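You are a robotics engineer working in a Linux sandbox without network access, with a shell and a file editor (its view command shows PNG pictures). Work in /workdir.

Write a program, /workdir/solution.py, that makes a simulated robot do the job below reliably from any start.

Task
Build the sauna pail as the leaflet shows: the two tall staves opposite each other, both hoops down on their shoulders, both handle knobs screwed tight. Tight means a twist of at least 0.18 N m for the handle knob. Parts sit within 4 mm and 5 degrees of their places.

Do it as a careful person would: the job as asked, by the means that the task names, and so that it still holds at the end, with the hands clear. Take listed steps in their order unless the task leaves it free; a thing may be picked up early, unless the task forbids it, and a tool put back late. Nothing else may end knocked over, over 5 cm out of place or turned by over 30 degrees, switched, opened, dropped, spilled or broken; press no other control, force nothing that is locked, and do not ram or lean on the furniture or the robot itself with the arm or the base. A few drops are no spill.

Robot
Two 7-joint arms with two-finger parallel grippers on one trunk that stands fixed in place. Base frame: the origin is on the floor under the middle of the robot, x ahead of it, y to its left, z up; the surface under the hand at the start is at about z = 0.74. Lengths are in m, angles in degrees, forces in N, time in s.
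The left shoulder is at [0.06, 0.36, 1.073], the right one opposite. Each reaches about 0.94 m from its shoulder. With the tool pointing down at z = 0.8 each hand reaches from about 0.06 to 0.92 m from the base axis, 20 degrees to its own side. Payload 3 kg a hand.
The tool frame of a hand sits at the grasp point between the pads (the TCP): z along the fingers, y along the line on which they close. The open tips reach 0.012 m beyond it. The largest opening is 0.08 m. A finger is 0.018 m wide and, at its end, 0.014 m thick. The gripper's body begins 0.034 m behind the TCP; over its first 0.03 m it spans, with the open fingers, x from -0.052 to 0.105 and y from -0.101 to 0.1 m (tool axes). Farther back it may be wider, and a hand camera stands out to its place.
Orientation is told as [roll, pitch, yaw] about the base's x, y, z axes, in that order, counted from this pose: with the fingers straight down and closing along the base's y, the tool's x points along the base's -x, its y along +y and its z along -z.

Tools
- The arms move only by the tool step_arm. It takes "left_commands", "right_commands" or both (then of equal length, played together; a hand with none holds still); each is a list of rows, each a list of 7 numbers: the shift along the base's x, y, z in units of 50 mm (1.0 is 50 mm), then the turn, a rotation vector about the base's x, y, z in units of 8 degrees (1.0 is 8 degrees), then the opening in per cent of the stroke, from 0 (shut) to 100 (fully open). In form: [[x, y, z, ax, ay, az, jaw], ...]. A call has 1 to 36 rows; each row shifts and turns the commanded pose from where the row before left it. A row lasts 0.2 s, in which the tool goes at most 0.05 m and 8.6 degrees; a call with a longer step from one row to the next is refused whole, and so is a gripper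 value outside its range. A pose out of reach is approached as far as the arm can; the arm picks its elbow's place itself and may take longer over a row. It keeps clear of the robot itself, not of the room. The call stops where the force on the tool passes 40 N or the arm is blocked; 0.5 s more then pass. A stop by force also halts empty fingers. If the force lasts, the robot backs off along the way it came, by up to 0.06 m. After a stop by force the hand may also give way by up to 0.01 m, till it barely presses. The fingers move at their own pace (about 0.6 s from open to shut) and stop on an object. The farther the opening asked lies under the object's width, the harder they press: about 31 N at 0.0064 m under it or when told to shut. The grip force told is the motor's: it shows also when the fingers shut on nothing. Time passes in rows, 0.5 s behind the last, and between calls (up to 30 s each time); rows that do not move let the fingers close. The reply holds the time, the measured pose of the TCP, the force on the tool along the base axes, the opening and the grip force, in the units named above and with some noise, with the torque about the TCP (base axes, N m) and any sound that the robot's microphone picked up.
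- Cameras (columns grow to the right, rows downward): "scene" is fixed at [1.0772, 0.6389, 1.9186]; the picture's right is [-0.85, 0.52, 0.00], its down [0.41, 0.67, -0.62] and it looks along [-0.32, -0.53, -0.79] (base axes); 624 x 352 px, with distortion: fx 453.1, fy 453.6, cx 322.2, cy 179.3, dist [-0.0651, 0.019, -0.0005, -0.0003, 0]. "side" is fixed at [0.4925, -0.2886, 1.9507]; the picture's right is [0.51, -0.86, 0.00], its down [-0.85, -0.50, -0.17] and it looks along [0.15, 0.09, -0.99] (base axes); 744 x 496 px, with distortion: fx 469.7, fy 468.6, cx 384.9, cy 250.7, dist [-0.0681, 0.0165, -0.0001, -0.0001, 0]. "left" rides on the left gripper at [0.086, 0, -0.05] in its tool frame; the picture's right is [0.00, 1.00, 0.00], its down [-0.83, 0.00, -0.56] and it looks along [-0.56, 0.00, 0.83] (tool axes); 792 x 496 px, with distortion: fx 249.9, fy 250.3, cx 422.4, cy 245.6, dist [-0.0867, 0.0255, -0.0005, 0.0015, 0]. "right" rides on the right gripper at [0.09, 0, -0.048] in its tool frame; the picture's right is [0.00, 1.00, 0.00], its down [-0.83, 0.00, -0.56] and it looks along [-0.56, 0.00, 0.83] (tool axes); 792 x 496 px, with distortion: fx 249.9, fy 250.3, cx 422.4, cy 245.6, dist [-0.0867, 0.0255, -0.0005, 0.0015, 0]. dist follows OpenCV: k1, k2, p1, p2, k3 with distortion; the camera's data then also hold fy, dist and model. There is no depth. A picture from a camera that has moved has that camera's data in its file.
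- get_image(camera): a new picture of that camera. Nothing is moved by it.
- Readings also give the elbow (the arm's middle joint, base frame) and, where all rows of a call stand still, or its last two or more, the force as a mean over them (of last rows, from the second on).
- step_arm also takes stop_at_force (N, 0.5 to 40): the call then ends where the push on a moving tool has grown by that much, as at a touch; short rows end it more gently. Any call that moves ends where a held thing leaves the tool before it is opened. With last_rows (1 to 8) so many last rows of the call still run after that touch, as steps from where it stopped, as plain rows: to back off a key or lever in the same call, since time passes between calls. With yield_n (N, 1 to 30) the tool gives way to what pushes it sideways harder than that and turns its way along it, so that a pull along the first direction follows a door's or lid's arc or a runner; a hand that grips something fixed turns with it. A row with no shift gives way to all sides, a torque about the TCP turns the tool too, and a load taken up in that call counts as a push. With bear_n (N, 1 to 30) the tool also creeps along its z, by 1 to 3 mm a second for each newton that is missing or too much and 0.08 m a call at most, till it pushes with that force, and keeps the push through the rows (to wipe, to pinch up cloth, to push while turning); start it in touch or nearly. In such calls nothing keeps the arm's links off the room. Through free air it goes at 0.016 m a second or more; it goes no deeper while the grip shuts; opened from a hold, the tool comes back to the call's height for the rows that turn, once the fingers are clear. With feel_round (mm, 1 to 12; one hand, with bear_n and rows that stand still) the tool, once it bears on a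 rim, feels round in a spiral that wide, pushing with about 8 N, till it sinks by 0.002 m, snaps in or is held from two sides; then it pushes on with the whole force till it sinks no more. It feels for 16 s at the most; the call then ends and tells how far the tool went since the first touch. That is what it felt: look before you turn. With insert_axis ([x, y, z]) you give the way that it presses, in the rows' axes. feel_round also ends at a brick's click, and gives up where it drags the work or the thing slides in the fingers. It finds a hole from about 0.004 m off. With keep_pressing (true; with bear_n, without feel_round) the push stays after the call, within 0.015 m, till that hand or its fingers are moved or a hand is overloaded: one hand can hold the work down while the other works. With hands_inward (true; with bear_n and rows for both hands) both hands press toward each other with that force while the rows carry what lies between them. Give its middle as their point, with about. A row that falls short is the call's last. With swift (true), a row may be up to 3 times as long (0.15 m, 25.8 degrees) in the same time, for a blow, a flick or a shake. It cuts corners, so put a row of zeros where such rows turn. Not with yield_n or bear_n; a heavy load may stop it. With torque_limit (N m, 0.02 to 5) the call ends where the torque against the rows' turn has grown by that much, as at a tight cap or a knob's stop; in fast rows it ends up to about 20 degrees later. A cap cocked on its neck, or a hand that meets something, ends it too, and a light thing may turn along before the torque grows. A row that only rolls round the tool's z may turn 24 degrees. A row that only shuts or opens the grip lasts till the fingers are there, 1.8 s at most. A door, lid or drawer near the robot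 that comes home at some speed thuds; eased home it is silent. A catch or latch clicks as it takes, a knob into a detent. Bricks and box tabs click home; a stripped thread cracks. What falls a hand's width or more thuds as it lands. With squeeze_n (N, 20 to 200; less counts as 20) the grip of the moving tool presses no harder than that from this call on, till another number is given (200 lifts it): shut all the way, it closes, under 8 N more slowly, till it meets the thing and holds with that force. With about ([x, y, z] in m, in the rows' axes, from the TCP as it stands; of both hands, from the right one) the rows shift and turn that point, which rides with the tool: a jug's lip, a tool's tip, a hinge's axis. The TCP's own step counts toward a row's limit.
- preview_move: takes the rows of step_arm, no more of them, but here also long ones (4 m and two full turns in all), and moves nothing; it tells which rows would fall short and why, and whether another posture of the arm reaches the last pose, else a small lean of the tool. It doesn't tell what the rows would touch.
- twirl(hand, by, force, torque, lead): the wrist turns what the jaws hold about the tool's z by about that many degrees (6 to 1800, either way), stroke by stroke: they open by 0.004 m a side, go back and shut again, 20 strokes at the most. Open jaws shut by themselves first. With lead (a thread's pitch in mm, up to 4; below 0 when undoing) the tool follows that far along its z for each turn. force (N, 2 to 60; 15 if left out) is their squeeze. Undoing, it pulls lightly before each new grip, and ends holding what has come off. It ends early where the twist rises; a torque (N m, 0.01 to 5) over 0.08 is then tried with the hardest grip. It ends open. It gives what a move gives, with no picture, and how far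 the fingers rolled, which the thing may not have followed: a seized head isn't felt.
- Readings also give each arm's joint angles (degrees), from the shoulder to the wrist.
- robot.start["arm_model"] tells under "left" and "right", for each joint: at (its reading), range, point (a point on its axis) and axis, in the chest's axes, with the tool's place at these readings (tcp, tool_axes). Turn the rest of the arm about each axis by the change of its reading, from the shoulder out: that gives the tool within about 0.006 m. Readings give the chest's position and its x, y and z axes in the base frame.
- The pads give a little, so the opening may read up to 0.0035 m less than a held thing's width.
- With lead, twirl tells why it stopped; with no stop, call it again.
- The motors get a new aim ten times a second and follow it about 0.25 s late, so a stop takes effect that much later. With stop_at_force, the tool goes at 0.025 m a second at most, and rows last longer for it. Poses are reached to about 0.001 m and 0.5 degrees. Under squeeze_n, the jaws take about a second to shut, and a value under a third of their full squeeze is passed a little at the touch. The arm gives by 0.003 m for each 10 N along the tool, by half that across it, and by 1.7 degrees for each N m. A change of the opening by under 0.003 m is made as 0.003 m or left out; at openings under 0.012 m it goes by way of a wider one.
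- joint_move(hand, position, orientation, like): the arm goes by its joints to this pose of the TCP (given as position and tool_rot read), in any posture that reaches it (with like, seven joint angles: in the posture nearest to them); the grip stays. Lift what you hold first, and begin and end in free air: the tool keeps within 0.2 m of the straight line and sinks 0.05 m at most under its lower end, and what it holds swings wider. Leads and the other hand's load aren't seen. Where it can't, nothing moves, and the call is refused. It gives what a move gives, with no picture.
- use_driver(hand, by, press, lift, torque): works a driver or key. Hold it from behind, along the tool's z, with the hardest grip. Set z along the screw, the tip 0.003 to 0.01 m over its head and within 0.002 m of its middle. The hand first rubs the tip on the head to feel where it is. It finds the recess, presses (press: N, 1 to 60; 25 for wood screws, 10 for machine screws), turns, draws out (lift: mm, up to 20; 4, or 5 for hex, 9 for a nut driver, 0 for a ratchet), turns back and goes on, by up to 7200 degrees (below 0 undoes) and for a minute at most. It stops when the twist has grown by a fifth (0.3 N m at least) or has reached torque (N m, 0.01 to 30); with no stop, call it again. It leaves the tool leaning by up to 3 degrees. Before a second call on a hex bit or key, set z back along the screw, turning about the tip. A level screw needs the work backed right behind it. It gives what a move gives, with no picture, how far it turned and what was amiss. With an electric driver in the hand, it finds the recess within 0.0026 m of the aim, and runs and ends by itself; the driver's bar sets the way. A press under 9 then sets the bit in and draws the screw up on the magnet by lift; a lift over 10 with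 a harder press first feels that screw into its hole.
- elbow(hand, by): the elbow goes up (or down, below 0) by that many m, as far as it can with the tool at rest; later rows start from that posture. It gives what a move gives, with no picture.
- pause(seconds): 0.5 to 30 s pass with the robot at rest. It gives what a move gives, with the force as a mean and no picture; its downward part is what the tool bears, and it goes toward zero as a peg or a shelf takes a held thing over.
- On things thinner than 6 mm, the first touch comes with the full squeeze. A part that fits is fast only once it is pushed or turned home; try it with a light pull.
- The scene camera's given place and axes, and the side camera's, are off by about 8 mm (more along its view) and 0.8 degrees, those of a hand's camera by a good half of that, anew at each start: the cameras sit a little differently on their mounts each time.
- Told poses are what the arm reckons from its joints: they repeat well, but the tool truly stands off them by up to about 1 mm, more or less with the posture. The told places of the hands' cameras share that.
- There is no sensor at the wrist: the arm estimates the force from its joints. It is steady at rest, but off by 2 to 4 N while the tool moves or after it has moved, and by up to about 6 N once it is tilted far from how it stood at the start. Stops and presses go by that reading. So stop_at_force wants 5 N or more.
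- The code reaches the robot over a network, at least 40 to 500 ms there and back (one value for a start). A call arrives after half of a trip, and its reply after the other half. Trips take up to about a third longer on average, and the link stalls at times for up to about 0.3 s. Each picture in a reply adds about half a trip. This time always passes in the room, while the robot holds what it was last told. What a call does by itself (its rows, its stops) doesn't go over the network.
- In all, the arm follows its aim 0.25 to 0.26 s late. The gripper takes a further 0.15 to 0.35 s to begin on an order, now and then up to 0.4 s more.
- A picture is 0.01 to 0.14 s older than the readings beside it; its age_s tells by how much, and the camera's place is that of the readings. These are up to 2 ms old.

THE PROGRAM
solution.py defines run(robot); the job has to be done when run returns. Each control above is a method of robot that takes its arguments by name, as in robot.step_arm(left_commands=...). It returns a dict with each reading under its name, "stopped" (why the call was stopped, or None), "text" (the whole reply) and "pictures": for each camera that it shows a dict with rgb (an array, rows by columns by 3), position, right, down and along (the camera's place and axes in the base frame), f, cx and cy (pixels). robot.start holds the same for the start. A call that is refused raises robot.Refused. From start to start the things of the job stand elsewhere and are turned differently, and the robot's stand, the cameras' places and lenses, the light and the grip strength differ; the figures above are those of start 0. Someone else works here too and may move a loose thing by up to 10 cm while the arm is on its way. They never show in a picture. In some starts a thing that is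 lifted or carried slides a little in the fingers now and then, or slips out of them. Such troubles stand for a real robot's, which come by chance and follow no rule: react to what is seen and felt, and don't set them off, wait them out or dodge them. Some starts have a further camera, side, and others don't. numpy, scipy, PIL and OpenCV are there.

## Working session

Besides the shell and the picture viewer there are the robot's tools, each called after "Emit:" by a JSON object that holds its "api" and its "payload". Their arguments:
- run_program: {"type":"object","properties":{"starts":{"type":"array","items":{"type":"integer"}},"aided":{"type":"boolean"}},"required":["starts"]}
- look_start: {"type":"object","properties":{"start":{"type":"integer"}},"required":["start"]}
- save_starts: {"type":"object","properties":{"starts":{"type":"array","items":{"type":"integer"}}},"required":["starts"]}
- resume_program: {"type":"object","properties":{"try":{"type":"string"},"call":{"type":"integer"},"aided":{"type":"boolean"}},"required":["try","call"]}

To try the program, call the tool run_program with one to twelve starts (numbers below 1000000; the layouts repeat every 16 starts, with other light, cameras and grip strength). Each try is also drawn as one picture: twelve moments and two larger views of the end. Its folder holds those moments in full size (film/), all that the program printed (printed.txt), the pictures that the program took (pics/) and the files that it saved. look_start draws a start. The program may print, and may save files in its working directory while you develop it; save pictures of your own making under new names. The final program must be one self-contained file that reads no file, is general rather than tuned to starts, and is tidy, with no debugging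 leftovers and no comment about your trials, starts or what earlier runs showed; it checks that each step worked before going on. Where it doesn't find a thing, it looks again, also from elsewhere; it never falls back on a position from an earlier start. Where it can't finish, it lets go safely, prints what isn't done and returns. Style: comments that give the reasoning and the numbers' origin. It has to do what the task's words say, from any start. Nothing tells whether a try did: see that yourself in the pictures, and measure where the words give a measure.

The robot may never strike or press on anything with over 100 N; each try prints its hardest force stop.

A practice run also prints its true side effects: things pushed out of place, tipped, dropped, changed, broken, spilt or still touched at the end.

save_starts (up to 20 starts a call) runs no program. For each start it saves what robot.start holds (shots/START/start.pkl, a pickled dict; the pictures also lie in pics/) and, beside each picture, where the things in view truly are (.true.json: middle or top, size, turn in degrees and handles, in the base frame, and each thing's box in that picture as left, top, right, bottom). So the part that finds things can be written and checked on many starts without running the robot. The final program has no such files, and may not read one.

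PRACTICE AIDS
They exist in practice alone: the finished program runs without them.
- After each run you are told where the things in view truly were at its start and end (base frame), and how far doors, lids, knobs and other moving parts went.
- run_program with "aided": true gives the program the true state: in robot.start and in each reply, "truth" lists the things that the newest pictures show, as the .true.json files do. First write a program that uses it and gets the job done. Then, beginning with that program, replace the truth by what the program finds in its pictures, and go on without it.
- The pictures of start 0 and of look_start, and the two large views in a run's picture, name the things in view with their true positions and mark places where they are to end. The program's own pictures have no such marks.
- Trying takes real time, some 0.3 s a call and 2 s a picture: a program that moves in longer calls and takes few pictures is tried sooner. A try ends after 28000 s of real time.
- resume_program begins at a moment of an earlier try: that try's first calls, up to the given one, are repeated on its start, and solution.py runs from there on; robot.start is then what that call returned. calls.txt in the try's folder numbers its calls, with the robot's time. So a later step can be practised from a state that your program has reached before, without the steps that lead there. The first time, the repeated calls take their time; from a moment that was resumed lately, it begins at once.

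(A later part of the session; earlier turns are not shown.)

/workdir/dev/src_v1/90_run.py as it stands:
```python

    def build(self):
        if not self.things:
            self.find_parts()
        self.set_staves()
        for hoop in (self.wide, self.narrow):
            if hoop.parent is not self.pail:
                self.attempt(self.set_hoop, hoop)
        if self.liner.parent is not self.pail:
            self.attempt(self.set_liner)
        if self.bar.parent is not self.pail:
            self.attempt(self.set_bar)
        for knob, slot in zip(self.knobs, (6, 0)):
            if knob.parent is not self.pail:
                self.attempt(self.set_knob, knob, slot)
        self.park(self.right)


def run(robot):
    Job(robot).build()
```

```bash
cd /workdir; cat dev/src/50_bench.py
```

```text
# ------------------------------------------------------------------ the bench
# What is known of the things, and the skills that all steps share: travel, look, pick and place.

Grip = namedtuple("Grip", "pose width opening cost")  # the pose is the tool's, in the thing's frame
SURE = 0.65  # share of matched outline; right poses make about 0.9, wrong ones under 0.5
CLEAR = 0.016  # kept round the hand and its load on the way
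SNUG = 0.003  # the least gap between the hand and what it works beside
CEILING = 1.25
# Flat pads fix a held thing but for sliding along them and turning about the closing line.
IN_HAND = spread((1, 2, 1), (0.7, 1, 0.3))
SLID = spread((5, 2, 5), (0.7, 8, 0.3))
LEANING = spread((0.3, 0.3, 0.5), (0.6, 0.6, 0.7))
SETTLED = spread((0.5, 0.5, 0.5), (0.05, 0.05, 0.2))
# What a thing is made of, the yaws for the rough search, and the turns that only the edges tell apart.
HALF_TURN = range(0, 180, 4)
APPEARANCE = {BOTTOM: (WARM, [0], (0, 10, -10)), RACK: (WARM, HALF_TURN, (0, 180)), LINER: (BLACK, [0], [0]),
              WIDE_HOOP: (WARM, HALF_TURN, [0]), NARROW_HOOP: (WARM, HALF_TURN, [0]), BAR: (WARM, HALF_TURN, [0]),
              KNOB: (WARM, [0], (0, 20, 40))}


def on_table(pose):
    return frame((*pose[:2, 3], TABLE), yaw_of(pose))


class Bench:
    def __init__(self, robot):
        self.robot = robot
        self.left, self.right = Arm(robot, "left"), Arm(robot, "right")
        self.things = []
        self.area = None  # the part of the table that the things were found on

    def group(self, thing):
        return [thing] + [t for t in self.things if t.parent is thing]

    def room(self, without=()):
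        return Room(t for t in self.things if t not in without)

    # -------------------------------------------------------------- keeping clear

    @staticmethod
    def gaps(arm, pose, opening, room, load=None):
        """Free space from the arm and its load to each thing and, last, to the table; None out of reach."""
        posture = arm.posture(pose)
        if posture is None:
            return None
        bodies = arm.hand_bodies(pose, opening) + posture.bodies
        if load is not None:
            bodies.append((load.shape, pose @ load.local))
        return np.r_[room.gaps(bodies), min(carry(p, s.corners)[:, 2].min() for s, p in bodies) - TABLE]

    def column(self, arm, pose, opening, room, rise):
        """As gaps, for the hand coming straight down to a pose from `rise` above it, and what
        that posture costs: a swivelled elbow, an arm near its full stretch."""
        gaps = []
        for height in np.linspace(rise, 0, 2 + int(rise / 0.06)):
            gaps.append(self.gaps(arm, shifted(pose, height * UP), opening, room))
            if gaps[-1] is None:
                return None, np.inf
        postures = [arm.posture(shifted(pose, height * UP)) for height in (0, rise)]
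        return np.min(gaps, axis=0), max((p.swivel / 30) ** 2 + max(0, p.stretch - 0.69) / 0.02 for p in postures)

    def effort(self, arm, thing, pose, grip, rise=0.05):
        """What it costs to have the hand at this grip on a thing at that pose; infinite if it can't be."""
        gaps, cost = self.column(arm, pose @ grip.pose, grip.opening, self.room([thing]), rise)
        if gaps is None or gaps[:-1].min() < SNUG or gaps[-1] < 0.0005:
            return np.inf
        return cost + grip.cost + SNUG / gaps[:-1].min()

    def route(self, arm, goal):
        """Legs to a tool pose: straight up, across, straight down; the shortest way that is clear."""
        room, opening = self.room([arm.held]), arm.width if arm.held else max(arm.width, arm.opening)
        ends = [arm.pose, goal]

        def clear(pose):
            # Close to its ends the way is taken slowly, and may pass nearer.
            gaps = self.gaps(arm, pose, opening, room, arm.held)
            along = min(np.linalg.norm(pose[:2, 3] - p[:2, 3]) for p in ends)
            return gaps is not None and gaps.min() >= min(CLEAR, 0.006 + along / 4)

        def raised(pose, z):
            while z > pose[2, 3] and arm.posture(shifted(pose, (z - pose[2, 3]) * UP)) is None:
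                z -= 0.005
            return shifted(pose, max(0, z - pose[2, 3]) * UP)

        def passable(poses):
            path, last_joint = [], arm.joints[6]
            for a, b in zip(poses, poses[1:]):
                line, last_joint = arm.line(a, b, last_joint, 0.02, 10)
                path += line
            return all(clear(pose) for first in (3, 1, 0, 2) for pose in path[first::4])

        # A way may bend once, at any stage of the hand's turn. It costs the rows that it takes.
        ways, bends = [], [np.zeros(3)] + [size * heading(a) for a in range(0, 360, 45) for size in (0.07, 0.14)]
        turning = [arm.pose] + arm.line(arm.pose, goal, arm.joints[6], np.inf)[0]
        for z in np.arange(min(p[2, 3] for p in ends), CEILING, 0.015):
            start, end = (raised(p, z) for p in ends)
            if clear(start) and clear(end):
                a, b, turn = start[:3, 3], end[:3, 3], len(turning) - 1
                climb = (a[2] + b[2]) / NEAR
                ways.append((climb + np.hypot(np.linalg.norm(b - a) / FREE, turn), [start, end]))
                for middle, bend, done in itertools.product((a, (a + b) / 2, b), bends, {0, turn // 2, turn}):
                    via = middle + bend
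                    cost = np.hypot(np.linalg.norm(via - a) / FREE, done) + np.hypot(np.linalg.norm(b - via) / FREE, turn - done)
                    ways.append((climb + cost + 3, [start, placed(turning[done], via), end]))
                # A long turn may need a detour to where the arm reaches with the hand any way round.
                via = (a + b) / 2 - arm.shoulder
                via = arm.shoulder + 0.5 * unit(via * (1, 1, 0)) + via * UP
                cost = (np.linalg.norm(via - a) + np.linalg.norm(via - b)) / FREE + turn
                ways.append((climb + cost + 6, [start] + [placed(turning[done], via) for done in (0, turn // 2, turn)] + [end]))
        for _, poses in sorted(ways, key=lambda way: way[0]):
            if clear(poses[1]) and passable(poses):
                return [(poses[0], NEAR)] + [(pose, FREE) for pose in poses[1:]] + [(goal, NEAR)]
        raise Trouble(f"no clear way for the {arm.name} arm")

    def travel(self, arm, goal):
        arm.go(*self.route(arm, goal), rest=1)
        # The arm swivels its elbow down to get round its joints' limits, and leaves it there.
        posture = arm.posture(arm.pose)
        if posture is not None and arm.elbow[2] < posture.elbow[2] - 0.015:
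            arm.read(self.robot.elbow(hand=arm.name, by=float(posture.elbow[2] - arm.elbow[2])))

    def park(self, arm):
        """Off to the arm's own side, short of the table and above everything on it."""
        pose = tool((0.45, np.copysign(0.5, arm.shoulder[1]), 1.12))
        if apart(arm.pose, pose)[0] > 0.02:
            self.travel(arm, pose)

    # -------------------------------------------------------------- looking

    def match(self, thing, views):
        return match(self.group(thing), views, self.things)[0]

    def track(self, thing, views, freedom=STANDING, reach=0.004, pivot=None, start=None):
        """Corrects the thing's pose, if the pictures show it near where it is thought to be. The fit
        sets out from what is known without it, level on the table, so that errors don't add up."""
        before = thing.pose
        thing.pose = on_table(before) if start is None else start
        fit(thing, views, self.things, freedom, reach, pivot)
        if self.match(thing, views) >= SURE:
            return True
        thing.pose = before
        return False

    def search(self, thing, views, freedom=STANDING):
        """Looks all over the table for a thing, in whatever turn."""
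        before, group = thing.pose, self.group(thing)
        others = [t for t in self.things if t not in group]
        material, yaws, turns = APPEARANCE[thing.shape]
        best = SURE, None
        for pose in candidates(group, views, material, yaws, others):
            for turn in turns:
                thing.pose = frame(pose[:3, 3], turn) @ frame(-pose[:3, 3]) @ pose
                fit(thing, views, others + group, freedom, reach=0.008)
                share, count = match(group, views, others + group)
                if count >= 12 and share > best[0] and Room(others).gaps([(thing.shape, thing.pose)]).min(initial=1) > -0.003:
                    best = share, thing.pose
        thing.pose = before if best[1] is None else best[1]
        return best[1] is not None

    def viewpoint(self, arm, target, yaw, lean, height):
        """A tool pose over the target, or as near to that as the arm can safely get."""
        inward = unit((arm.shoulder - target) * (1, 1, 0))
        for rise, back in sorted(itertools.product(np.arange(0, 0.25, 0.05), repeat=2), key=sum):
            pose = tool(target + back * inward + (height + rise) * UP, yaw, lean)
            gaps, cost = self.column(arm, pose, STROKE, self.room([arm.held]), 0.05)
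            if cost < 1 and gaps.min() >= 0.025:
                return pose
        return None

    def views_of(self, arm, target, angles, height):
        views = []
        for yaw, lean in angles:
            pose = self.viewpoint(arm, target, yaw, lean, height)
            if pose is not None:
                self.travel(arm, pose)
                views.append(arm.look())
        return views

    def confirm(self, arm, thing, views):
        """Makes sure of a thing's place before the hand comes nearer. If someone has moved it, it
        is sought, and the step has to be planned anew."""
        if not self.track(thing, views):
            if not self.search(thing, views):
                self.seek(arm, thing)
            raise Trouble(f"the {thing.name} is not where it was")

    def seek(self, arm, thing):
        """Looks for a thing from high over its last place, and then over the whole table."""
        low, high = self.area
        views = []
        for (x, y), yaw in [(thing.position[:2], 0), (thing.position[:2], 90)] + [
                ((low[0] + 0.1, low[1] + share * (high[1] - low[1])), 0) for share in (0.5, 0.15, 0.85)]:
            views += self.views_of(arm, np.array([x, y, TABLE]), [(yaw, 0)], 0.3)
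            if views and self.search(thing, views):
                return True
        return False

    def follow(self, arm, views):
        """Corrects the pose of the held thing in the fingers."""
        thing, pivot = arm.held, tool(arm.position, tool_angles(arm.pose)[0])

        def trial(slide, swing, freedom, reach):
            thing.pose = pivot @ frame(slide, pitch=swing) @ inverse(pivot) @ arm.pose @ arm.grasp
            fit(thing, views, self.things, freedom, reach, pivot)
            return (*match([thing], views, self.things), thing.local)

        before = thing.local
        share, count, local = trial((0, 0, 0), 0, IN_HAND, 0.004)
        if share < 0.85 and count >= 10:
            # It may have slid along the pads, or swung about the closing line.
            slid = max((trial((0, 0, z), swing, SLID, 0.008) for z in (0, 0.008) for swing in (0, -7, 7, -15, 15)),
                       key=lambda result: result[0] * min(result[1], count))
            if slid[0] * min(slid[1] / count, 1) > max(SURE, share + 0.15):
                share, count, arm.grasp = slid
                local = arm.grasp
        thing.local = local if share >= SURE else before
        return share >= SURE

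    # -------------------------------------------------------------- handling

    def pick(self, arm, thing, grip):
        """Hovers over the thing, looks once more, and takes it."""
        top = carry(thing.pose, thing.shape.corners)[:, 2].max()
        rise = max(0.0, top - (thing.pose @ grip.pose)[2, 3]) + 0.035  # the fingertips stay 20 mm over it
        arm.opening = grip.opening
        self.travel(arm, shifted(thing.pose @ grip.pose, rise * UP))
        self.confirm(arm, thing.parent or thing, [arm.look()])
        pose = thing.pose @ grip.pose
        arm.go((shifted(pose, rise * UP), NEAR), (pose, 0.01))
        arm.set_opening(0.0)
        if not max(0.4 * grip.width, grip.width - 0.003) < arm.width < grip.width + 0.003:
            raise Trouble(f"missed the {thing.name}")
        arm.held, arm.grip, arm.grasp = thing, grip, inverse(grip.pose)
        thing.parent, thing.local = arm, arm.grasp

    def release(self, arm, parent=None, local=None):
        thing, arm.held = arm.held, None
        thing.rest_on(parent)
        if local is not None:
            thing.local = local
        arm.set_opening(arm.grip.opening)

    def put_down(self, arm, pose):
        """Sets the held thing on the table."""
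        self.travel(arm, shifted(pose, 0.02 * UP) @ inverse(arm.held.local))
        self.follow(arm, [arm.look()])
        arm.touch(shifted(pose, -0.002 * UP) @ inverse(arm.held.local))
        self.release(arm, None, pose)

    def free_places(self, thing):
        """Poses for a thing between the others on the table, those nearest to its own first."""
        room, here = self.room([thing]), on_table(thing.pose)
        xs, ys = (np.arange(low, high, 0.025) for low, high in zip(*self.area))
        for x, y, turn in sorted(itertools.product(xs, ys, range(-90, 90, 15)),
                                 key=lambda p: np.hypot(np.linalg.norm(p[:2] - here[:2, 3]), p[2] / 900)):
            pose = frame((x, y, TABLE), yaw_of(here) + turn)
            corners = carry(pose, thing.shape.corners)[:, :2]
            if ((corners > self.area[0]) & (corners < self.area[1])).all():
                if room.gaps([(thing.shape, pose)]).min() > CLEAR:
                    yield pose
```

```bash
cd /workdir; cat dev/src/60_job.py dev/src/90_run.py
```

```text
# ------------------------------------------------------------------ the job

def stave_grips(tall):
    """Across the thickness near the top, either way round. Leaning the hand over, and gripping
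    5 mm off the middle, lets it pass close by a tall stave's neck."""
    x, z, width = (-0.0004, NECK_HEIGHT - 0.009, 0.010) if tall else (0.0006, STAVE_HEIGHT - 0.014, 0.012)
    angles = [(-20, 0), (-30, 0), (-40, 0)] if tall else [(0, 0), (-14, 0), (14, 0), (-30, 0.005)]
    return [Grip(tool(-offset * heading(yaw) + (x, 0, z), yaw, lean), width, 0.036, abs(lean) / 60)
            for yaw in (-90, 90) for lean, offset in angles]


def ear_grips(radius, z, leans):
    """The camera is over the hoop's middle, and the hand leans outward."""
    return [Grip(frame(yaw=ear) @ tool((radius, 0, z), 0, lean), 0.0136, 0.04, abs(lean - leans[0]) / 30)
            for ear in (0, 180) for lean in leans]


def wall_grips(radius, z, turns, leans):
    """One finger inside a round wall and one outside."""
    return [Grip(frame(yaw=turn) @ tool((radius, 0, z), yaw, lean), 0.0025, 0.03, abs(lean) / 60)
            for turn in turns for yaw in (-90, 90) for lean in leans]


def bar_grips(offsets, leans):
    """Across the width; towards an end where the pail leaves no room for the hand in the middle."""
    return [Grip(frame(yaw=yaw) @ tool((x, 0, 0.016 if lean else 0.0135), 0, lean), 0.0256, 0.045, abs(x) / 0.05 + abs(lean) / 40)
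            for yaw in (0, 180) for x in offsets for lean in leans]


PAST_EARS = [turn for turn in range(0, 360, 15) if abs(wrap(turn, 180)) > 20]
GRIPS = {WIDE_HOOP: ear_grips(0.108, 0.017, (37, 45)),
         NARROW_HOOP: ear_grips(0.0995, 0.0135, (0, 10)),
         LINER: wall_grips(LINER_RADIUS - 0.0015, LINER_HEIGHT + 0.001, range(0, 360, 30), [0]),
         BAR: bar_grips([0], (0, 15)),
         KNOB: [Grip(tool((0, 0, 0.015), yaw), 0.029, 0.05, 0) for yaw in range(0, 360, 60)]}
SPARE_GRIPS = {WIDE_HOOP: wall_grips(0.092, 0.017, PAST_EARS, (0, -30, 30)),
               NARROW_HOOP: wall_grips(0.088, 0.016, PAST_EARS, (0, -30, 30)),
               BAR: bar_grips((0, -0.03, 0.03, -0.06, 0.06, -0.086, 0.086), (0, -20, 20, -40, 40, 55))}
STAVE_GRIPS = {SHORT: stave_grips(False), TALL: stave_grips(True)}
STAVE_LIFT = TENON + STAVE_HEIGHT + 0.02  # takes a tenon over the short staves
FINGERTIP = 0.012
TIGHT = 0.25  # N m: the 0.18 asked for, and twice the error of the reading
SCREWED = spread((1.5, 1.5, 2), (0.1, 0.1, 10))
NUDGES = [(0, 0, 0), (0, 0, 0), (0.0012, 0, 0.7), (-0.0012, 0, -0.7), (0, 0.0012, -0.7), (0, -0.0012, 0.7)]
NEAR_ENOUGH = 0.695  # from the right shoulder; the upright hand reaches 0.79 m


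class Job(Bench):
    def __init__(self, robot):
        super().__init__(robot)
        somewhere = frame(TABLE * UP)
        self.pail = Thing("pail", BOTTOM, somewhere)
        self.rack = Thing("rack", RACK, somewhere)
        self.wide = Thing("wide hoop", WIDE_HOOP, somewhere)
        self.narrow = Thing("narrow hoop", NARROW_HOOP, somewhere)
        self.liner = Thing("liner", LINER, somewhere)
        self.bar = Thing("handle bar", BAR, somewhere)
        self.knobs = [Thing("knob", KNOB, somewhere) for _ in range(2)]
        self.staves = [Thing("short stave", SHORT, slot, self.rack) for slot in RACK_SLOTS]
        self.filled = {}  # slot number: stave; the tall staves go into 0 and 6
        self.slot = None  # where the stave in the hand is to go
        self.screwing = None
        self.tight = []

    # -------------------------------------------------------------- finding the parts

    def overview(self):
        """Pictures of the table from above everything on it, with the hand turned three ways."""
        views = []
        for x, y, yaw in ((0.6, -0.45, 0), (0.7, -0.2, -70), (0.6, 0.05, 10), (0.7, -0.2, 100)):
            self.right.go((tool((x, y, 1.11), yaw), FREE), rest=1)
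            views.append(self.right.look())
        return views

    def find_parts(self):
        for arm in (self.left, self.right):
            arm.go((shifted(arm.pose, (1.12 - arm.position[2]) * UP), FREE))
        self.park(self.left)
        views = self.overview()
        # The camera's mount is unknown so far: find the bottom in one picture, then fit both to all.
        if not self.search(self.pail, views[:1], freedom=spread((10, 10, 8), (0.5, 0.5, 10))):
            raise Trouble("the pail's bottom is not to be seen")
        self.pail.pose = on_table(self.pail.pose)
        self.things.append(self.pail)
        for count in range(1, len(views) + 1):
            fit(self.pail, views[:count], self.things, reach=0.012, calibrate=True)
        self.things += [self.rack] + self.staves
        if not self.search(self.rack, views):
            raise Trouble("the rack is not to be seen")
        for stave in sorted(self.staves, key=lambda stave: self.neck_seen(stave, views))[-2:]:
            stave.name, stave.shape = "tall stave", TALL
        for thing in [self.liner, self.wide, self.narrow, self.bar] + self.knobs:
            if not self.search(thing, views):
                raise Trouble(f"the {thing.name} is not to be seen")
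            self.things.append(thing)
        room = self.room()
        self.area = room.low[:, :2].min(axis=0), room.high[:, :2].max(axis=0)
        self.calibrate(self.right, self.pail, [(180, -20), (70, 0), (-50, -25)], views)

    def neck_seen(self, stave, views):
        neck = Thing("neck", NECK, stave.pose)
        return match([neck], views, self.things + [neck])[0]

    def calibrate(self, arm, thing, angles, views=()):
        """Close looks at a thing's slots from several sides tell how the camera sits on the hand."""
        views = list(views) + self.views_of(arm, thing.position, angles, 0.13)
        for reach in (0.015, 0.005):
            thing.pose = on_table(thing.pose)
            fit(thing, views, self.things, reach=reach, calibrate=True)
        if self.match(thing, views) < SURE:
            raise Trouble(f"the pictures of the {thing.name} don't agree")
        arm.calibrated = True

    def use(self, arm):
        self.park(self.left if arm is self.right else self.right)
        if not arm.calibrated:
            self.calibrate(arm, self.rack, [(0, 0), (90, -15), (-90, -15), (-170, 0)])

    def bring_near(self):
        """Draws the bottom, under two fingertips, to where the right hand reaches its far side."""
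        arm = self.right
        away = (self.pail.position - arm.shoulder) * (1, 1, 0)
        if np.linalg.norm(away) < NEAR_ENOUGH + 0.005:
            return
        shift = NEAR_ENOUGH * unit(away) - away
        back = np.clip(np.linalg.norm(away) - 0.75, 0.01, 0.06)
        pose = tool(self.pail.position - back * unit(away) + (BOTTOM_HEIGHT + FINGERTIP) * UP, bearing(away))
        arm.opening = 0.06
        self.travel(arm, shifted(pose, 0.025 * UP))
        self.confirm(arm, self.pail, [arm.look()])
        arm.touch(shifted(pose, -0.004 * UP))
        arm.step(arm.rows([(shifted(arm.pose, shift), 0.006)]), bear_n=10)
        self.pail.pose = shifted(self.pail.pose, shift)
        arm.go((shifted(arm.pose, 0.1 * UP), NEAR), rest=1)
        self.confirm(arm, self.pail, [arm.look()])
        if np.linalg.norm((self.pail.position - arm.shoulder)[:2]) > NEAR_ENOUGH + 0.015:
            raise Trouble("the pail's bottom did not follow")

    # -------------------------------------------------------------- staves

    def plan_staves(self):
        """The cheapest (stave, grip, slot) sequence in the leaflet's order, or None. Whether a grip
        can be used depends on which staves stand near it then, in the rack and in the pail."""
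        arm = self.right
        waiting = [s for s in self.staves if s.parent is self.rack]
        sites = [Thing("slot", TALL if k % 6 == 0 else SHORT, slot, self.pail) for k, slot in enumerate(SLOTS)] + waiting
        others = [t for t in self.things if t not in self.staves]
        ways = {}
        for k, site in enumerate(sites):
            room = Room(sites + others)
            for n, grip in enumerate(STAVE_GRIPS[site.shape] if k not in self.filled else []):
                rise = 0.08 if site.shape is TALL and k < 12 else STAVE_LIFT
                gaps, cost = self.column(arm, site.pose @ grip.pose, grip.opening, room, rise)
                if gaps is not None and gaps[len(sites):].min() > SNUG:
                    ways[k, n] = cost + grip.cost, {m for m in range(len(sites)) if m != k and gaps[m] < SNUG}
        moves = {}
        for (source, n), (slot, m) in itertools.product(ways, ways):
            if slot < 12 <= source and n == m and sites[source].shape is sites[slot].shape:
                (one, beside), (two, near) = ways[source, n], ways[slot, n]
                moves.setdefault((source, slot), []).append((one + two, n, (beside | near) - {source, slot}))
        known = {}

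        def best(taken):
            empty = [[k for k in ks if k not in taken] for ks in ((0, 6), range(1, 6), range(7, 12))]
            slots = empty[0] or next((side for side in empty[1:] if 0 < len(side) < 5), empty[1] + empty[2])
            if slots and taken not in known:
                known[taken] = np.inf, None
                for source, slot in itertools.product(taken, slots):
                    free = [(cost, n) for cost, n, blocks in moves.get((source, slot), []) if taken.isdisjoint(blocks)]
                    if free:
                        cost, n = min(free)
                        after, rest = best(taken ^ {source, slot})
                        cost += after + 0.5 * ({(slot - 1) % 12, (slot + 1) % 12} <= taken)  # a tight fit
                        if cost < known[taken][0]:
                            known[taken] = cost, [(sites[source], STAVE_GRIPS[sites[source].shape][n], slot)] + rest
            return known[taken] if slots else (0.0, [])

        return best(frozenset(self.filled) | frozenset(range(12, len(sites))))

    def choose_handle(self):
        """Numbers the slots so that the tall staves stand about 25 degrees left of the right arm's
        line of reach: then its last joint has room for all the others."""
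        start = self.pail.pose
        wish = bearing(self.pail.position - self.right.shoulder) + 25
        for turn in sorted(range(0, 360, 30), key=lambda t: abs(wrap(yaw_of(start) + t - wish)))[:4]:
            self.pail.pose = start @ frame(yaw=turn)
            if self.plan_staves()[1] is not None:
                return True
        return False

    def next_stave(self):
        arm = self.right
        if arm.held is None:
            if not self.filled:
                self.bring_near()
                self.choose_handle()
            _, plan = self.plan_staves()
            if plan is None:
                raise Trouble("the staves are out of reach")
            stave, grip, self.slot = plan[0]
            self.pick(arm, stave, grip)
        stave, seat = arm.held, SLOTS[self.slot]
        # The staves are wedges: 6 mm further out there are 3 mm more between the neighbours.
        self.lower(arm, seat, [(0.006, 0, 0.06 if stave.shape is TALL else STAVE_LIFT), (0.006, 0, TENON + 0.006)])
        self.release(arm, self.pail, seat)
        self.filled[self.slot] = stave

    # -------------------------------------------------------------- putting parts on

    def sight(self, arm, first=False):
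        """Looks at the held thing and the pail together, so that most errors of the camera cancel."""
        views = [arm.look()]
        self.follow(arm, views)
        if first:
            self.confirm(arm, self.pail, views)
        else:
            self.track(self.pail, views, SETTLED, reach=0.002, start=self.pail.pose)

    def holding(self, arm, seat, offset=(0, 0, 0)):
        """The tool pose that puts the held thing at that offset from its seat in the pail."""
        return self.pail.pose @ seat @ frame(offset) @ inverse(arm.held.local)

    def excess(self, thing, seat):
        """How far the thing's highest-standing corner is over where it belongs."""
        corners = thing.shape.corners
        return (carry(thing.pose, corners) - carry(self.pail.pose @ seat, corners))[:, 2].max()

    def lower(self, arm, seat, stops, surveyed=False):
        """Brings the held thing down onto its seat in the pail. It looks at each stop, which is an
        offset from the seat, and then goes exactly over the next one before it sinks. A thing
        that catches may just tilt in the fingers, unfelt, so the picture has to show it down."""
        thing = arm.held

        def look(first=False):
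            self.follow(arm, [arm.look()]) if surveyed else self.sight(arm, first)

        self.travel(arm, self.holding(arm, seat, stops[0]))
        look(first=True)
        for here, there in zip(stops, stops[1:] + [(0, 0, -0.003)]):
            for x, y, yaw in NUDGES:
                aim = seat @ frame((x, y, 0), yaw)
                arm.touch(self.holding(arm, aim, (*there[:2], here[2])), self.holding(arm, aim, there))
                if thing.shape in STAVE_GRIPS and 0.002 < self.excess(thing, seat) < TENON - 0.0025:
                    arm.touch(self.holding(arm, aim, there), force=20)  # the tenon has entered, but binds
                look()
                say('excess', thing.name, round(1e3 * self.excess(thing, seat), 1), 'of', round(1e3 * there[2]), delta(self.pail.pose @ seat, thing.pose))
                if self.excess(thing, seat) < max(there[2], -0.002) + 0.005:
                    break
                back = max(0.002, self.holding(arm, seat, here)[2, 3] - arm.position[2])
                arm.go((shifted(arm.pose, back * UP), FINE), rest=1)
                look()
            else:
                raise Trouble(f"the {thing.name} is caught")

    def fetch(self, thing, seats, rise):
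        """Takes the thing with a grip that suits one of its seats, too. Gives the arm and that seat.
        Where no such grip can be had as it lies, it is first laid down elsewhere."""
        arms = (self.right, self.left)
        if thing.parent in arms:
            arm = thing.parent
            return arm, min(seats, key=lambda seat: self.effort(arm, thing, self.pail.pose @ seat, arm.grip, rise))
        ways = [(self.effort(arm, thing, self.pail.pose @ seat, grip, rise) + (arm is self.left), arm, grip, seat)
                for arm, grip, seat in itertools.product(arms, GRIPS[thing.shape], seats)]
        ways = sorted((way for way in ways if way[0] < np.inf), key=lambda way: way[0])

        def cheapest(ways, pose):
            best = np.inf, None
            for way in ways:
                if way[0] < best[0]:
                    best = min(best, (way[0] + self.effort(way[1], thing, pose, way[2]), way[1:]), key=lambda b: b[0])
            return best[1]

        if ways and cheapest(ways, thing.pose) is None:
            spares = [(self.effort(arm, thing, thing.pose, grip), arm, grip)
                      for arm in arms for grip in SPARE_GRIPS.get(thing.shape, GRIPS[thing.shape])]
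            spares = sorted((way for way in spares if way[0] < np.inf), key=lambda way: way[0])
            for pose in self.free_places(thing) if spares else []:
                # With a margin, as it won't lie exactly there.
                if all(cheapest(ways, shifted(pose, (x, 0, 0))) for x in (0.01, 0)) and cheapest(spares, pose):
                    arm, grip = cheapest(spares, pose)
                    self.use(arm)
                    self.pick(arm, thing, grip)
                    self.put_down(arm, pose)
                    break
        if cheapest(ways, thing.pose) is None:
            raise Trouble(f"the {thing.name} is out of reach")
        arm, grip, seat = cheapest(ways, thing.pose)
        self.use(arm)
        self.pick(arm, thing, grip)
        return arm, seat

    def install(self, thing, level, yaws, heights):
        """Seats a thing at that level over the bottom. On the way it stops at the given heights."""
        seats = [frame((BOTTOM_HEIGHT + level) * UP, yaw) for yaw in yaws]
        arm, seat = self.fetch(thing, seats, heights[0] - level)
        self.lower(arm, seat, [(0, 0, height - level) for height in heights])
        self.release(arm, self.pail, seat)

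    def set_hoop(self, hoop):
        if hoop is self.wide:
            self.install(hoop, SHOULDERS[0], (-90, 90), [STUD_HEIGHT + 0.02, STAVE_HEIGHT + 0.01, SHOULDERS[1] + 0.005, SHOULDERS[1] - 0.015])
        else:
            self.install(hoop, SHOULDERS[1], (-90, 90), [STUD_HEIGHT + 0.02, NECK_HEIGHT + 0.005, NECK_HEIGHT - 0.015, STAVE_HEIGHT + 0.005])

    def set_liner(self):
        self.install(self.liner, 0, range(0, 360, 30), [STUD_HEIGHT + 0.02, NECK_HEIGHT + 0.005, STAVE_HEIGHT + 0.005, STAVE_HEIGHT - 0.03])

    def set_bar(self):
        seats = [frame((BOTTOM_HEIGHT + NECK_HEIGHT) * UP, yaw) for yaw in (0, 180)]
        arm, seat = self.fetch(self.bar, seats, 0.09)
        self.survey(arm, [seat @ frame((0, side, 0.085)) for side in (0.048, -0.048)], (0, 6))
        one, two = (carry(self.filled[slot].local, STUD_HEIGHT * UP) for slot in (0, 6))
        seat = frame((*(one + two)[:2] / 2, seat[2, 3]), yaw_of(seat) + bearing(one - two))
        self.lower(arm, seat, [(0, 0, 0.04), (0, 0, 0.027), (0, 0, 0.014)], surveyed=True)
        self.release(arm, self.pail, seat)

    def survey(self, arm, places, slots):
        """The tall staves have some play, and the held thing hides their studs: so it is moved
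        to either side, and each stave's lean is measured."""
        views = []
        for place in places:
            self.travel(arm, self.holding(arm, place))
            views.append(arm.look())
            self.follow(arm, views[-1:])
        self.confirm(arm, self.pail, views)
        for slot in slots:
            self.track(self.filled[slot], views, LEANING, start=self.pail.pose @ SLOTS[slot])

    # -------------------------------------------------------------- knobs

    def start_knob(self, knob, slot):
        """Sets the knob on the stud, which enters its thread by about 2 mm."""
        seats = [SLOTS[slot] @ frame(STUD_HEIGHT * UP, yaw) for yaw in range(0, 360, 60)]
        arm, _ = self.fetch(knob, seats, 0.03)
        turned = frame(STUD_HEIGHT * UP, -tool_angles(arm.grip.pose)[0])  # the camera over the pail's middle
        self.survey(arm, [SLOTS[slot] @ frame((-0.015, side, 0.02)) @ turned for side in (0.035, -0.035)], [slot])
        seat = placed(SLOTS[slot] @ turned, carry(self.filled[slot].local, STUD_HEIGHT * UP))
        self.travel(arm, self.holding(arm, seat, (0, 0, 0.008)))
        self.follow(arm, [arm.look()])
        heights = []
        for y in (0.006, 0):
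            aside = y * arm.pose[:3, 1]
            arm.touch(*(shifted(self.holding(arm, seat, (0, 0, z)), aside) for z in (0.004, -0.006)))
            arm.step(arm.still(4), bear_n=6)
            heights.append(arm.position[2])
            say('knob touch', delta(self.pail.pose @ seat, knob.pose))
            if y:
                arm.go((shifted(arm.pose, 0.005 * UP), FINE), rest=1)
                self.follow(arm, [arm.look()])
        say('knob depth', round(1e3 * (heights[0] - heights[1]), 1))
        knob.rest_on(self.pail)
        arm.held, self.screwing = None, arm

    def set_knob(self, knob, slot):
        if knob.parent is not self.pail:
            self.start_knob(knob, slot)
        arm = self.screwing
        # Six turns of an M6 thread, in calls of a minute at most.
        for _ in range(6):
            if arm.read(self.robot.twirl(hand=arm.name, by=1800, force=15, torque=0.12, lead=1.0))["stopped"]:
                break
        arm.set_opening(0.044)
        arm.go((shifted(arm.pose, 0.015 * UP), FINE), rest=1)
        seat = self.filled[slot].local @ frame((NECK_HEIGHT + BAR_HEIGHT) * UP)
        views, found = [arm.look()], []
        self.confirm(arm, self.pail, views)
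        for yaw in (0, 20, 40):
            knob.local = seat @ frame(yaw=yaw)
            fit(knob, views, self.things, SCREWED, 0.003)
            found.append((self.match(knob, views), knob.local))
        share, knob.local = max(found, key=lambda result: result[0])
        say('knob seen', round(share, 2), delta(seat, knob.local))
        if share < SURE or self.excess(knob, seat) > 0.003:
            raise Trouble("the knob is not down on the bar")
        twist = self.tighten(arm, knob)
        say('knob twist', twist)
        self.tight.append(knob)

    def tighten(self, arm, knob):
        """Short strokes, each with a new grip, till one of them takes the full twist. Gives the
        highest twist that the knob has taken."""
        yaw = tool_angles(arm.pose)[0] + arm.sense * (arm.joints[6] - arm.last_joint.mean()) + 45
        pose, best = tool(knob.position + 0.0155 * UP, yaw), 0.0
        arm.go((shifted(pose, 0.015 * UP), FINE), (pose, FINE))
        for stroke in range(16):
            # If the pail keeps turning along, aiming 3 mm lower presses it on the table.
            press = 0.003 * (stroke >= 8)
            arm.set_opening(0.0)
            arm.step([[0, 0, -press / 2 / 0.05, 0, 0, -3 / 8, 0]] * 2 + arm.still(1))
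            # The reading's error changes by 0.1 N m as the arm moves, but not as the fingers let go.
            loaded = arm.twist
            arm.set_opening(0.044)
            best = max(best, loaded - arm.twist)
            say('stroke', round(loaded - arm.twist, 2))
            if best >= TIGHT:
                break
            if press:
                arm.go((shifted(arm.pose, press * UP), FINE))
        return best

    # -------------------------------------------------------------- the order of work

    def recover(self):
        for arm in (self.left, self.right):
            if arm.held is not None:
                arm.read(self.robot.pause(seconds=1))
            if arm.dropped:
                thing = arm.held
                self.release(arm)
                thing.pose = on_table(thing.pose)
                checkpoint('dropped')
                if thing.shape in STAVE_GRIPS:
                    self.views_of(arm, thing.position, [(0, 0), (90, 0)], 0.3)
                    raise KeyError('stave dropped')
                if not self.seek(arm, thing):
                    raise KeyError('lost')
            elif arm.held is None and arm.opening == 0:
                arm.set_opening(min(STROKE, arm.width + 0.03))

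    def attempt(self, step, *arguments):
        for tries_left in range(2, -1, -1):
            try:
                return step(*arguments)
            except Trouble:
                self.recover()
                if not tries_left:
                    raise

    def build(self):
        if not self.things:
            self.find_parts()
        while len(self.filled) < 12:
            self.attempt(self.next_stave)
        for hoop in (self.wide, self.narrow):
            if hoop.parent is not self.pail:
                self.attempt(self.set_hoop, hoop)
        if self.liner.parent is not self.pail:
            self.attempt(self.set_liner)
        if self.bar.parent is not self.pail:
            self.attempt(self.set_bar)
        for knob, slot in zip(self.knobs, (6, 0)):
            if knob not in self.tight:
                self.attempt(self.set_knob, knob, slot)
        checkpoint('inspect')
        self.views_of(self.right, self.pail.position + 0.15 * UP, [(0, -30), (100, -30), (-100, -30)], 0.15)
        self.park(self.right)


def run(robot):
    Job(robot).build()
```

```bash
cd /workdir; cat dev/debug.py dev/build.py dev/lib.py dev/lg.sh dev/ov.py dev/ed.py; cat dev/m7.py; ls runs | tail -30; df -h /workdir | tail -1
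```

```text
# ===================== DEV ONLY =====================
import pickle, time, base64, traceback
_run = run
class Tap:
    def __init__(s, robot): s.r = robot; s.n = 0; s.clock = 0; s.start = robot.start; s.Refused = robot.Refused; s.log = open('log.txt', 'w')
    def __getattr__(s, name):
        def call(**kw):
            rep = getattr(s.r, name)(**kw); s.n += 1; s.clock = rep.get('clock', s.clock); s.last = rep
            h = kw.get('hand') or ('left' if 'left_commands' in kw else 'right')
            if name != 'get_image' and h + '_position' in rep:
                s.log.write(f"#{s.n} t={s.clock:.1f} {name} {h} rows={len(kw.get(h + '_commands', []))} { {k: v for k, v in kw.items() if 'commands' not in k and k != 'hand'} } p={rep[h + '_position']} r={rep[h + '_tool_rot']} F={rep[h + '_contact_force']} M={rep[h + '_moment']} w={rep[h + '_gripper_width']} g={rep[h + '_gripper_force']} q={np.round(rep[h + '_joint angles']).astype(int).tolist()} stop={rep['stopped']}\n")
                extra = [l for l in rep['text'].splitlines() if l.strip() and not l.split(':')[0].strip().startswith(('left_', 'right_', 'clock', 'chest'))]
                if extra: s.log.write('    ' + ' | '.join(extra)[:600] + '\n')
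            else: s.log.write(f"#{s.n} {name} {kw if name == 'get_image' else rep.get('text', '')[:300]}\n")
            s.log.flush()
            return rep
        return call
def say(*a): TAP.log.write('  > ' + ' '.join(map(str, a)) + '\n'); TAP.log.flush()
def show(t): return f"{t.name} {np.round(t.position*1e3,1)} yaw {yaw_of(t.pose):.1f} tilt {tilt_of(t.pose):.1f}"
def delta(a, b):
    d = inverse(a) @ b; return f"{np.round(d[:3,3]*1e3,1)} {np.round(Rotation.from_matrix(d[:3,:3]).as_rotvec(degrees=True),1)}"
SHAPES = {k: v for k, v in list(globals().items()) if isinstance(v, Shape)}
class Pick(pickle.Pickler):
    def persistent_id(s, o):
        if isinstance(o, Shape): return next((k for k, v in SHAPES.items() if v is o), None)
        if isinstance(o, Tap): return 'robot'
class Unpick(pickle.Unpickler):
    def persistent_load(s, k): return TAP if k == 'robot' else SHAPES[k]
def plain(job):
    ts = job.things
    def ref(v):
        if isinstance(v, Thing): return ('T', next(i for i, t in enumerate(allt) if t is v))
        if isinstance(v, Arm): return ('A', v.name)
        if isinstance(v, Grip): return ('G', tuple(v))
        if isinstance(v, list): return ('L', [ref(x) for x in v])
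        if isinstance(v, dict): return ('D', {k: ref(x) for k, x in v.items()})
        return ('V', v)
    allt = [job.pail, job.rack, job.wide, job.narrow, job.liner, job.bar] + job.knobs + job.staves
    T = [(t.name, next((k for k, v in SHAPES.items() if v is t.shape), None), t.local, ref(t.parent)) for t in allt]
    J = {k: ref(v) for k, v in vars(job).items() if k not in ('robot', 'left', 'right', 'views')}
    A = {a.name: {k: ref(v) for k, v in vars(a).items() if k != 'robot'} for a in (job.left, job.right)}
    return dict(T=T, J=J, A=A)
def restore(job, st):
    allt = [job.pail, job.rack, job.wide, job.narrow, job.liner, job.bar] + job.knobs + job.staves
    def de(r):
        k, v = r
        return allt[v] if k == 'T' else Grip(*v) if k == 'G' else getattr(job, v) if k == 'A' else [de(x) for x in v] if k == 'L' else {a: de(x) for a, x in v.items()} if k == 'D' else v
    for t, (n, s, l, p) in zip(allt, st['T']): t.name, t.shape, t.local, t.parent = n, SHAPES[s] if s else t.shape, l, de(p)
    for k, v in st['J'].items(): setattr(job, k, de(v))
    for n, a in st['A'].items():
        for k, v in a.items(): setattr(getattr(job, n), k, de(v))
def checkpoint(tag):
    if TAP: pickle.dump(plain(JOB), open(f'state_{TAP.n:03d}.pkl', 'wb')); say('STATE', TAP.n, tag)
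def overlay(view, group, things, scale=1.5):
    P, T, O, K, _ = view.outline(group, things); im = cv2.resize(view.lens['rgb'], None, fx=scale, fy=scale, interpolation=cv2.INTER_CUBIC)
    if len(P):
        off, slope, c = view.edges(P, T, O, K, 0.002); u = (view.project(P) + .5) * scale - .5
        ok = (np.abs(off) < np.maximum(1.5, 0.0012 * np.linalg.norm(slope, axis=1))) & (c > 1.5 * FAINT)
        for p, g, k in zip(u, ok, K): cv2.circle(im, (int(round(p[0])), int(round(p[1]))), 1, ((0, 255, 0) if k != 2 else (0, 255, 255)) if g else ((255, 0, 0) if k != 2 else (255, 0, 255)), -1)
    return np.ascontiguousarray(im[::-1, ::-1])
def hook(cls, name, after=None, before=None):
    if not hasattr(cls, name): return
    old = getattr(cls, name)
    def new(self, *a, **k):
        c = before(self, *a, **k) if before else None
        r = old(self, *a, **k)
        if after: after(self, c, r, *a, **k)
        return r
    setattr(cls, name, new)
def _looked(arm, c, view):
    view.n = TAP.n; lens = dict(view.lens); lens['rgb'] = cv2.imencode('.png', lens['rgb'])[1]
    pickle.dump(dict(lens=lens, arm=arm.name, state=plain(JOB), truth=TAP.last.get('truth')), open(f'look_{TAP.n:03d}.pkl', 'wb'))
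def _tracked(job, c, ok, thing, views, *a, **k):
    m = match(job.group(thing), views, job.things)
    say('track', thing.name, 'ok' if ok else 'FAILED', f'{m[0]:.2f} n={m[1]:.0f}', 'moved', delta(c, thing.pose), '->', show(thing))
def _searched(job, c, ok, thing, views, *a, **k):
    ts = job.things + [t for t in job.group(thing) if t not in job.things]; m = match(job.group(thing), views, ts)
    say('search', ok, f'{m[0]:.2f} n={m[1]:.0f}', show(thing))
TAP = JOB = None
def install():
    hook(Arm, 'look', _looked)
    hook(Bench, 'track', _tracked, lambda j, t, *a, **k: t.pose)
    hook(Bench, 'search', _searched)
    hook(Bench, 'follow', lambda j, c, ok, arm, views: say('follow', arm.held.name, 'ok' if ok else 'FAILED', '%.2f n=%.0f' % match([arm.held], views, j.things), 'SLID' * (c is not arm.grasp), 'in hand', delta(arm.grip.pose @ np.eye(4), inverse(arm.held.local))), lambda j, arm, v: arm.grasp)
    hook(Bench, 'pick', before=lambda j, arm, t, g: say('PICK', arm.name, show(t), np.round(tool_angles(g.pose)), np.round(g.pose[:3, 3], 3), 'slot', j.slot))
    hook(Bench, 'travel', lambda j, c, r, arm, goal, *a, **k: say('arrived', delta(goal, arm.pose), 'posture', (lambda p: p and (round(p.last_joint), round(p.swivel), round(p.stretch, 3), np.round(p.elbow, 2)))(arm.posture(goal)), 'elbow', np.round(arm.elbow, 2)))
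    hook(Job, 'calibrate', lambda j, c, r, arm, *a, **k: say('mount', arm.name, delta(np.eye(4), arm.mount), show(j.pail)))
    for n in MARKS: hook(Job, n, before=lambda j, *a, n=n, **k: checkpoint(n + ' ' + ' '.join(x.name if isinstance(x, Thing) else str(np.round(tool_angles(x.pose))) if isinstance(x, Grip) else str(x) if isinstance(x, int) else '' for x in a)))
    old = Trouble.__init__
    def init(self, *a): old(self, *a); say('TROUBLE', *a)
    Trouble.__init__ = init
MARKS = ['choose_handle', 'bring_near', 'next_stave', 'set_hoop', 'set_liner', 'set_bar', 'set_knob', 'inspect']
def run(robot):
    global TAP
    TAP = Tap(robot); install(); old = Job.__init__
    def init(self, robot):
        global JOB
        JOB = self
        if RESUME:
            now = robot.start; st, first, n = pickle.loads(base64.b64decode(RESUME)); robot.start = first; TAP.n = n
            old(self, robot); restore(self, st)
        else: old(self, robot)
    Job.__init__ = init
    try: (MAIN if 'MAIN' in globals() else _run)(TAP)
    except Exception as e:
        where = ' < '.join(f'{f.name}:{f.lineno}' for f in traceback.extract_tb(e.__traceback__)[::-1] if f.name not in ('new', 'run'))
        say('EXC', repr(e), where); print('EXC', repr(e)[:200], where[:200])
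    checkpoint('end'); print('calls', TAP.n, 'clock', TAP.clock, 'cpu', round(time.process_time()))
# usage: build.py final | dev [main.py] [run_folder call]
import sys,glob,pickle,base64,re,shutil
src=''.join(open(f).read() for f in sorted(glob.glob('/workdir/dev/src/*.py')))
if sys.argv[1]!='final':
    args=sys.argv[2:]; src+=open('/workdir/dev/debug.py').read()
    if args and args[0].endswith('.py'): src+=open(args.pop(0)).read()
    res=None
    if args:
        st=pickle.load(open(f'{args[0]}/state_{int(args[1]):03d}.pkl','rb'))
        first=pickle.load(open('/workdir/shots/0/start.pkl','rb'))
        for p in first['pictures'].values(): p.pop('rgb')
        res=base64.b64encode(pickle.dumps((st,first,int(args[1])))).decode()
    src+=f'\nRESUME = {res!r}\n'
compile(src,'solution.py','exec'); open('/workdir/solution.py','w').write(src)
# dev only: load the sources and fake a robot for offline work
import glob, pickle, time, json
SRC=''.join(open(f).read() for f in sorted(glob.glob('/workdir/dev/src/*.py')))
exec(compile(SRC,'solution','exec'))
class Fake:
    def __init__(s,k): s.start=pickle.load(open(f'/workdir/shots/{k}/start.pkl','rb'))
def oldview(arm,run,tag,width=0.08):
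    p=list(pickle.load(open(f'{run}/{tag}.pkl','rb'))['pictures'].values())[0]
    arm.pose=camera_pose(p)@inverse(arm.camera); arm.width=width
    return View(p,arm)
def overlay(view,group,things,scale=2,crop=True):
    P,T,O,K,_=view.outline(group,things); im=cv2.resize(view.lens['rgb'],None,fx=scale,fy=scale,interpolation=cv2.INTER_CUBIC)
    if len(P):
        off,slope,c=view.edges(P,T,O,K,0.002); u=(view.project(P)+.5)*scale-.5
        ok=(np.abs(off)<np.maximum(1.5,0.0012*np.linalg.norm(slope,axis=1)))&(c>1.5*FAINT)
        for p,g,k in zip(u,ok,K): cv2.circle(im,(int(round(p[0])),int(round(p[1]))),1,((0,255,0) if k!=2 else (0,255,255)) if g else ((255,0,0) if k!=2 else (255,0,255)),-1)
    return np.ascontiguousarray(im[::-1,::-1])
def save(name,ims,ncol=2):
    H=max(i.shape[0] for i in ims); W=max(i.shape[1] for i in ims)
    ims=[np.pad(i,((0,H-i.shape[0]),(0,W-i.shape[1]),(0,0))) for i in ims]
    while len(ims)%ncol: ims.append(ims[0]*0)
    cv2.imwrite(f'/workdir/v/{name}.png',np.vstack([np.hstack(ims[i:i+ncol]) for i in range(0,len(ims),ncol)])[...,::-1])
def show(t): return f"{t.name} {np.round(t.position*1e3,1)} yaw {yaw_of(t.pose):.1f} tilt {tilt_of(t.pose):.1f}"
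_dbg=open('/workdir/dev/debug.py').read()
exec(_dbg[_dbg.index('SHAPES ='):_dbg.index('class Pick')]); exec(_dbg[_dbg.index('def plain'):_dbg.index('def checkpoint')]); exec(_dbg[_dbg.index('def delta'):_dbg.index('SHAPES =')])
def rundir(n): return glob.glob(f'/workdir/runs/{int(n):03d}_*')[0] if isinstance(n,int) else f'/workdir/runs/{n[0]:03d}_start{n[1]}'
def loadlook(run,n,job=None):
    d=pickle.load(open(f'{rundir(run)}/look_{n:03d}.pkl','rb')); d['lens']['rgb']=cv2.imdecode(d['lens']['rgb'],1)
    J=job or Job(Fake(0))
    if job is None: restore(J,d['state'])
    A=getattr(J,d['arm']); keep=A.pose,A.width; st=d['state']['A'][d['arm']]; A.pose,A.width=st['pose'][1],st['width'][1]
    v=View(d['lens'],A)
    if job is not None: A.pose,A.width=keep
    return J,v
def loadstate(run,n):
    J=Job(Fake(0)); restore(J,pickle.load(open(f'{rundir(run)}/state_{n:03d}.pkl','rb'))); return J
def looks(run): return sorted(int(f[-7:-4]) for f in glob.glob(rundir(run)+'/look_*.pkl'))
#!/bin/bash
# lg.sh [run] : compact log
d=$(ls -d /workdir/runs/${1:-}* | tail -1)
sed -e "s/\(left\|right\) joints allow a turn about the tool's z of: \[[-0-9., ]*\]\( | \)\?//g; s/stops so far: [0-9]*, the hardest at [0-9]* N\( | \)\?//" $d/log.txt | grep -v -e '^ *$' -e get_image -e '^ *stopped in row' | sed -e 's/np.float64//g; s/step_arm //; s/ stop=None//; s/ M=\[[^]]*\]//; s/ {} / /; s/array//g; s/  */ /g; s/stopped in row/row/; s/ (\(left\|right\) hand)//; s/the force on the tool changed by.*/TOUCH/; s/; the commanded pose.*//; s/{.stop_at_force.: 8}/touch/; s/ q=\[[^]]*\]//; s/\[ /[/g; s/ \]/]/g'
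# ov.py name run start n[,n..] [run start n ...]: overlays of all known things, in the state before each look's fit
import sys; exec(open('/workdir/dev/lib.py').read())
a=sys.argv[2:]; ims=[]; sc=1.2
if a[0].startswith('x'): sc=float(a.pop(0)[1:])
for r,s,ns in zip(a[0::3],a[1::3],a[2::3]):
    for n in ns.split(','):
        J,v=loadlook((int(r),int(s)),int(n)); im=overlay(v,J.things,J.things,sc); cv2.putText(im,f'{r}/{s}/{n}',(5,20),0,.6,(255,255,0),2); ims.append(im)
save(sys.argv[1],ims,2 if len(ims)>1 else 1)
def sub(p,*pairs):
    p='/workdir/dev/'+p; s=open(p).read()
    for a,b in zip(pairs[::2],pairs[1::2]):
        assert s.count(a)==1,(p,a,s.count(a)); s=s.replace(a,b)
    open(p,'w').write(s)
def MAIN(robot):
    J = Job(robot); R = J.right; K = J.knobs[0]
    R.held = None; K.parent = J.pail; seat = K.local = J.filled[6].local @ frame((NECK_HEIGHT + BAR_HEIGHT) * UP)
    R.opening = 0.042; R.step(R.still(2))
    def see(starts):
        v = [R.look()]; J.track(J.pail, v); best = []
        for yaw in starts:
            K.local = seat @ frame(yaw=yaw); fit(K, v, J.things, SCREWED, 0.003); best.append((J.match(K, v), K.local))
        K.local = max(best, key=lambda b: b[0])[1]
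        return yaw_of(inverse(seat) @ K.local)
    a = see((0, 20, 40))
    R.go((tool(K.position + 0.014 * UP, 86), FINE))
    for k in range(20):
        R.set_opening(0.0); w = R.width; m0 = R.twist
        R.step([[0, 0, 0, 0, 0, -3 / 8, 0]] * 2 + R.still(1)); m = R.twist; w2 = R.width
        R.set_opening(0.042); a = see([a])
        say('STEP hand %.1f w %.1f %.1f twist %.2f closing %.2f knob %.1f pail %.1f' % (tool_angles(R.pose)[0], w * 1e3, w2 * 1e3, m - R.twist, m0 - last if k else 0, a, yaw_of(J.pail.pose))); last = R.twist
011_start4
012_start4
013_start4
014_start4
015_start4
016_start4
017_start4
018_start4
019_start4
020_start4
021_start4
022_start4
023_start4
024_start4
025_start4
026_start4
027_start4
028_start4
029_start0
029_start1
029_start10
029_start11
029_start12
029_start2
029_start3
029_start5
029_start6
029_start7
029_start8
029_start9
/dev/vda        252G  3.2G   79G   4% /
```

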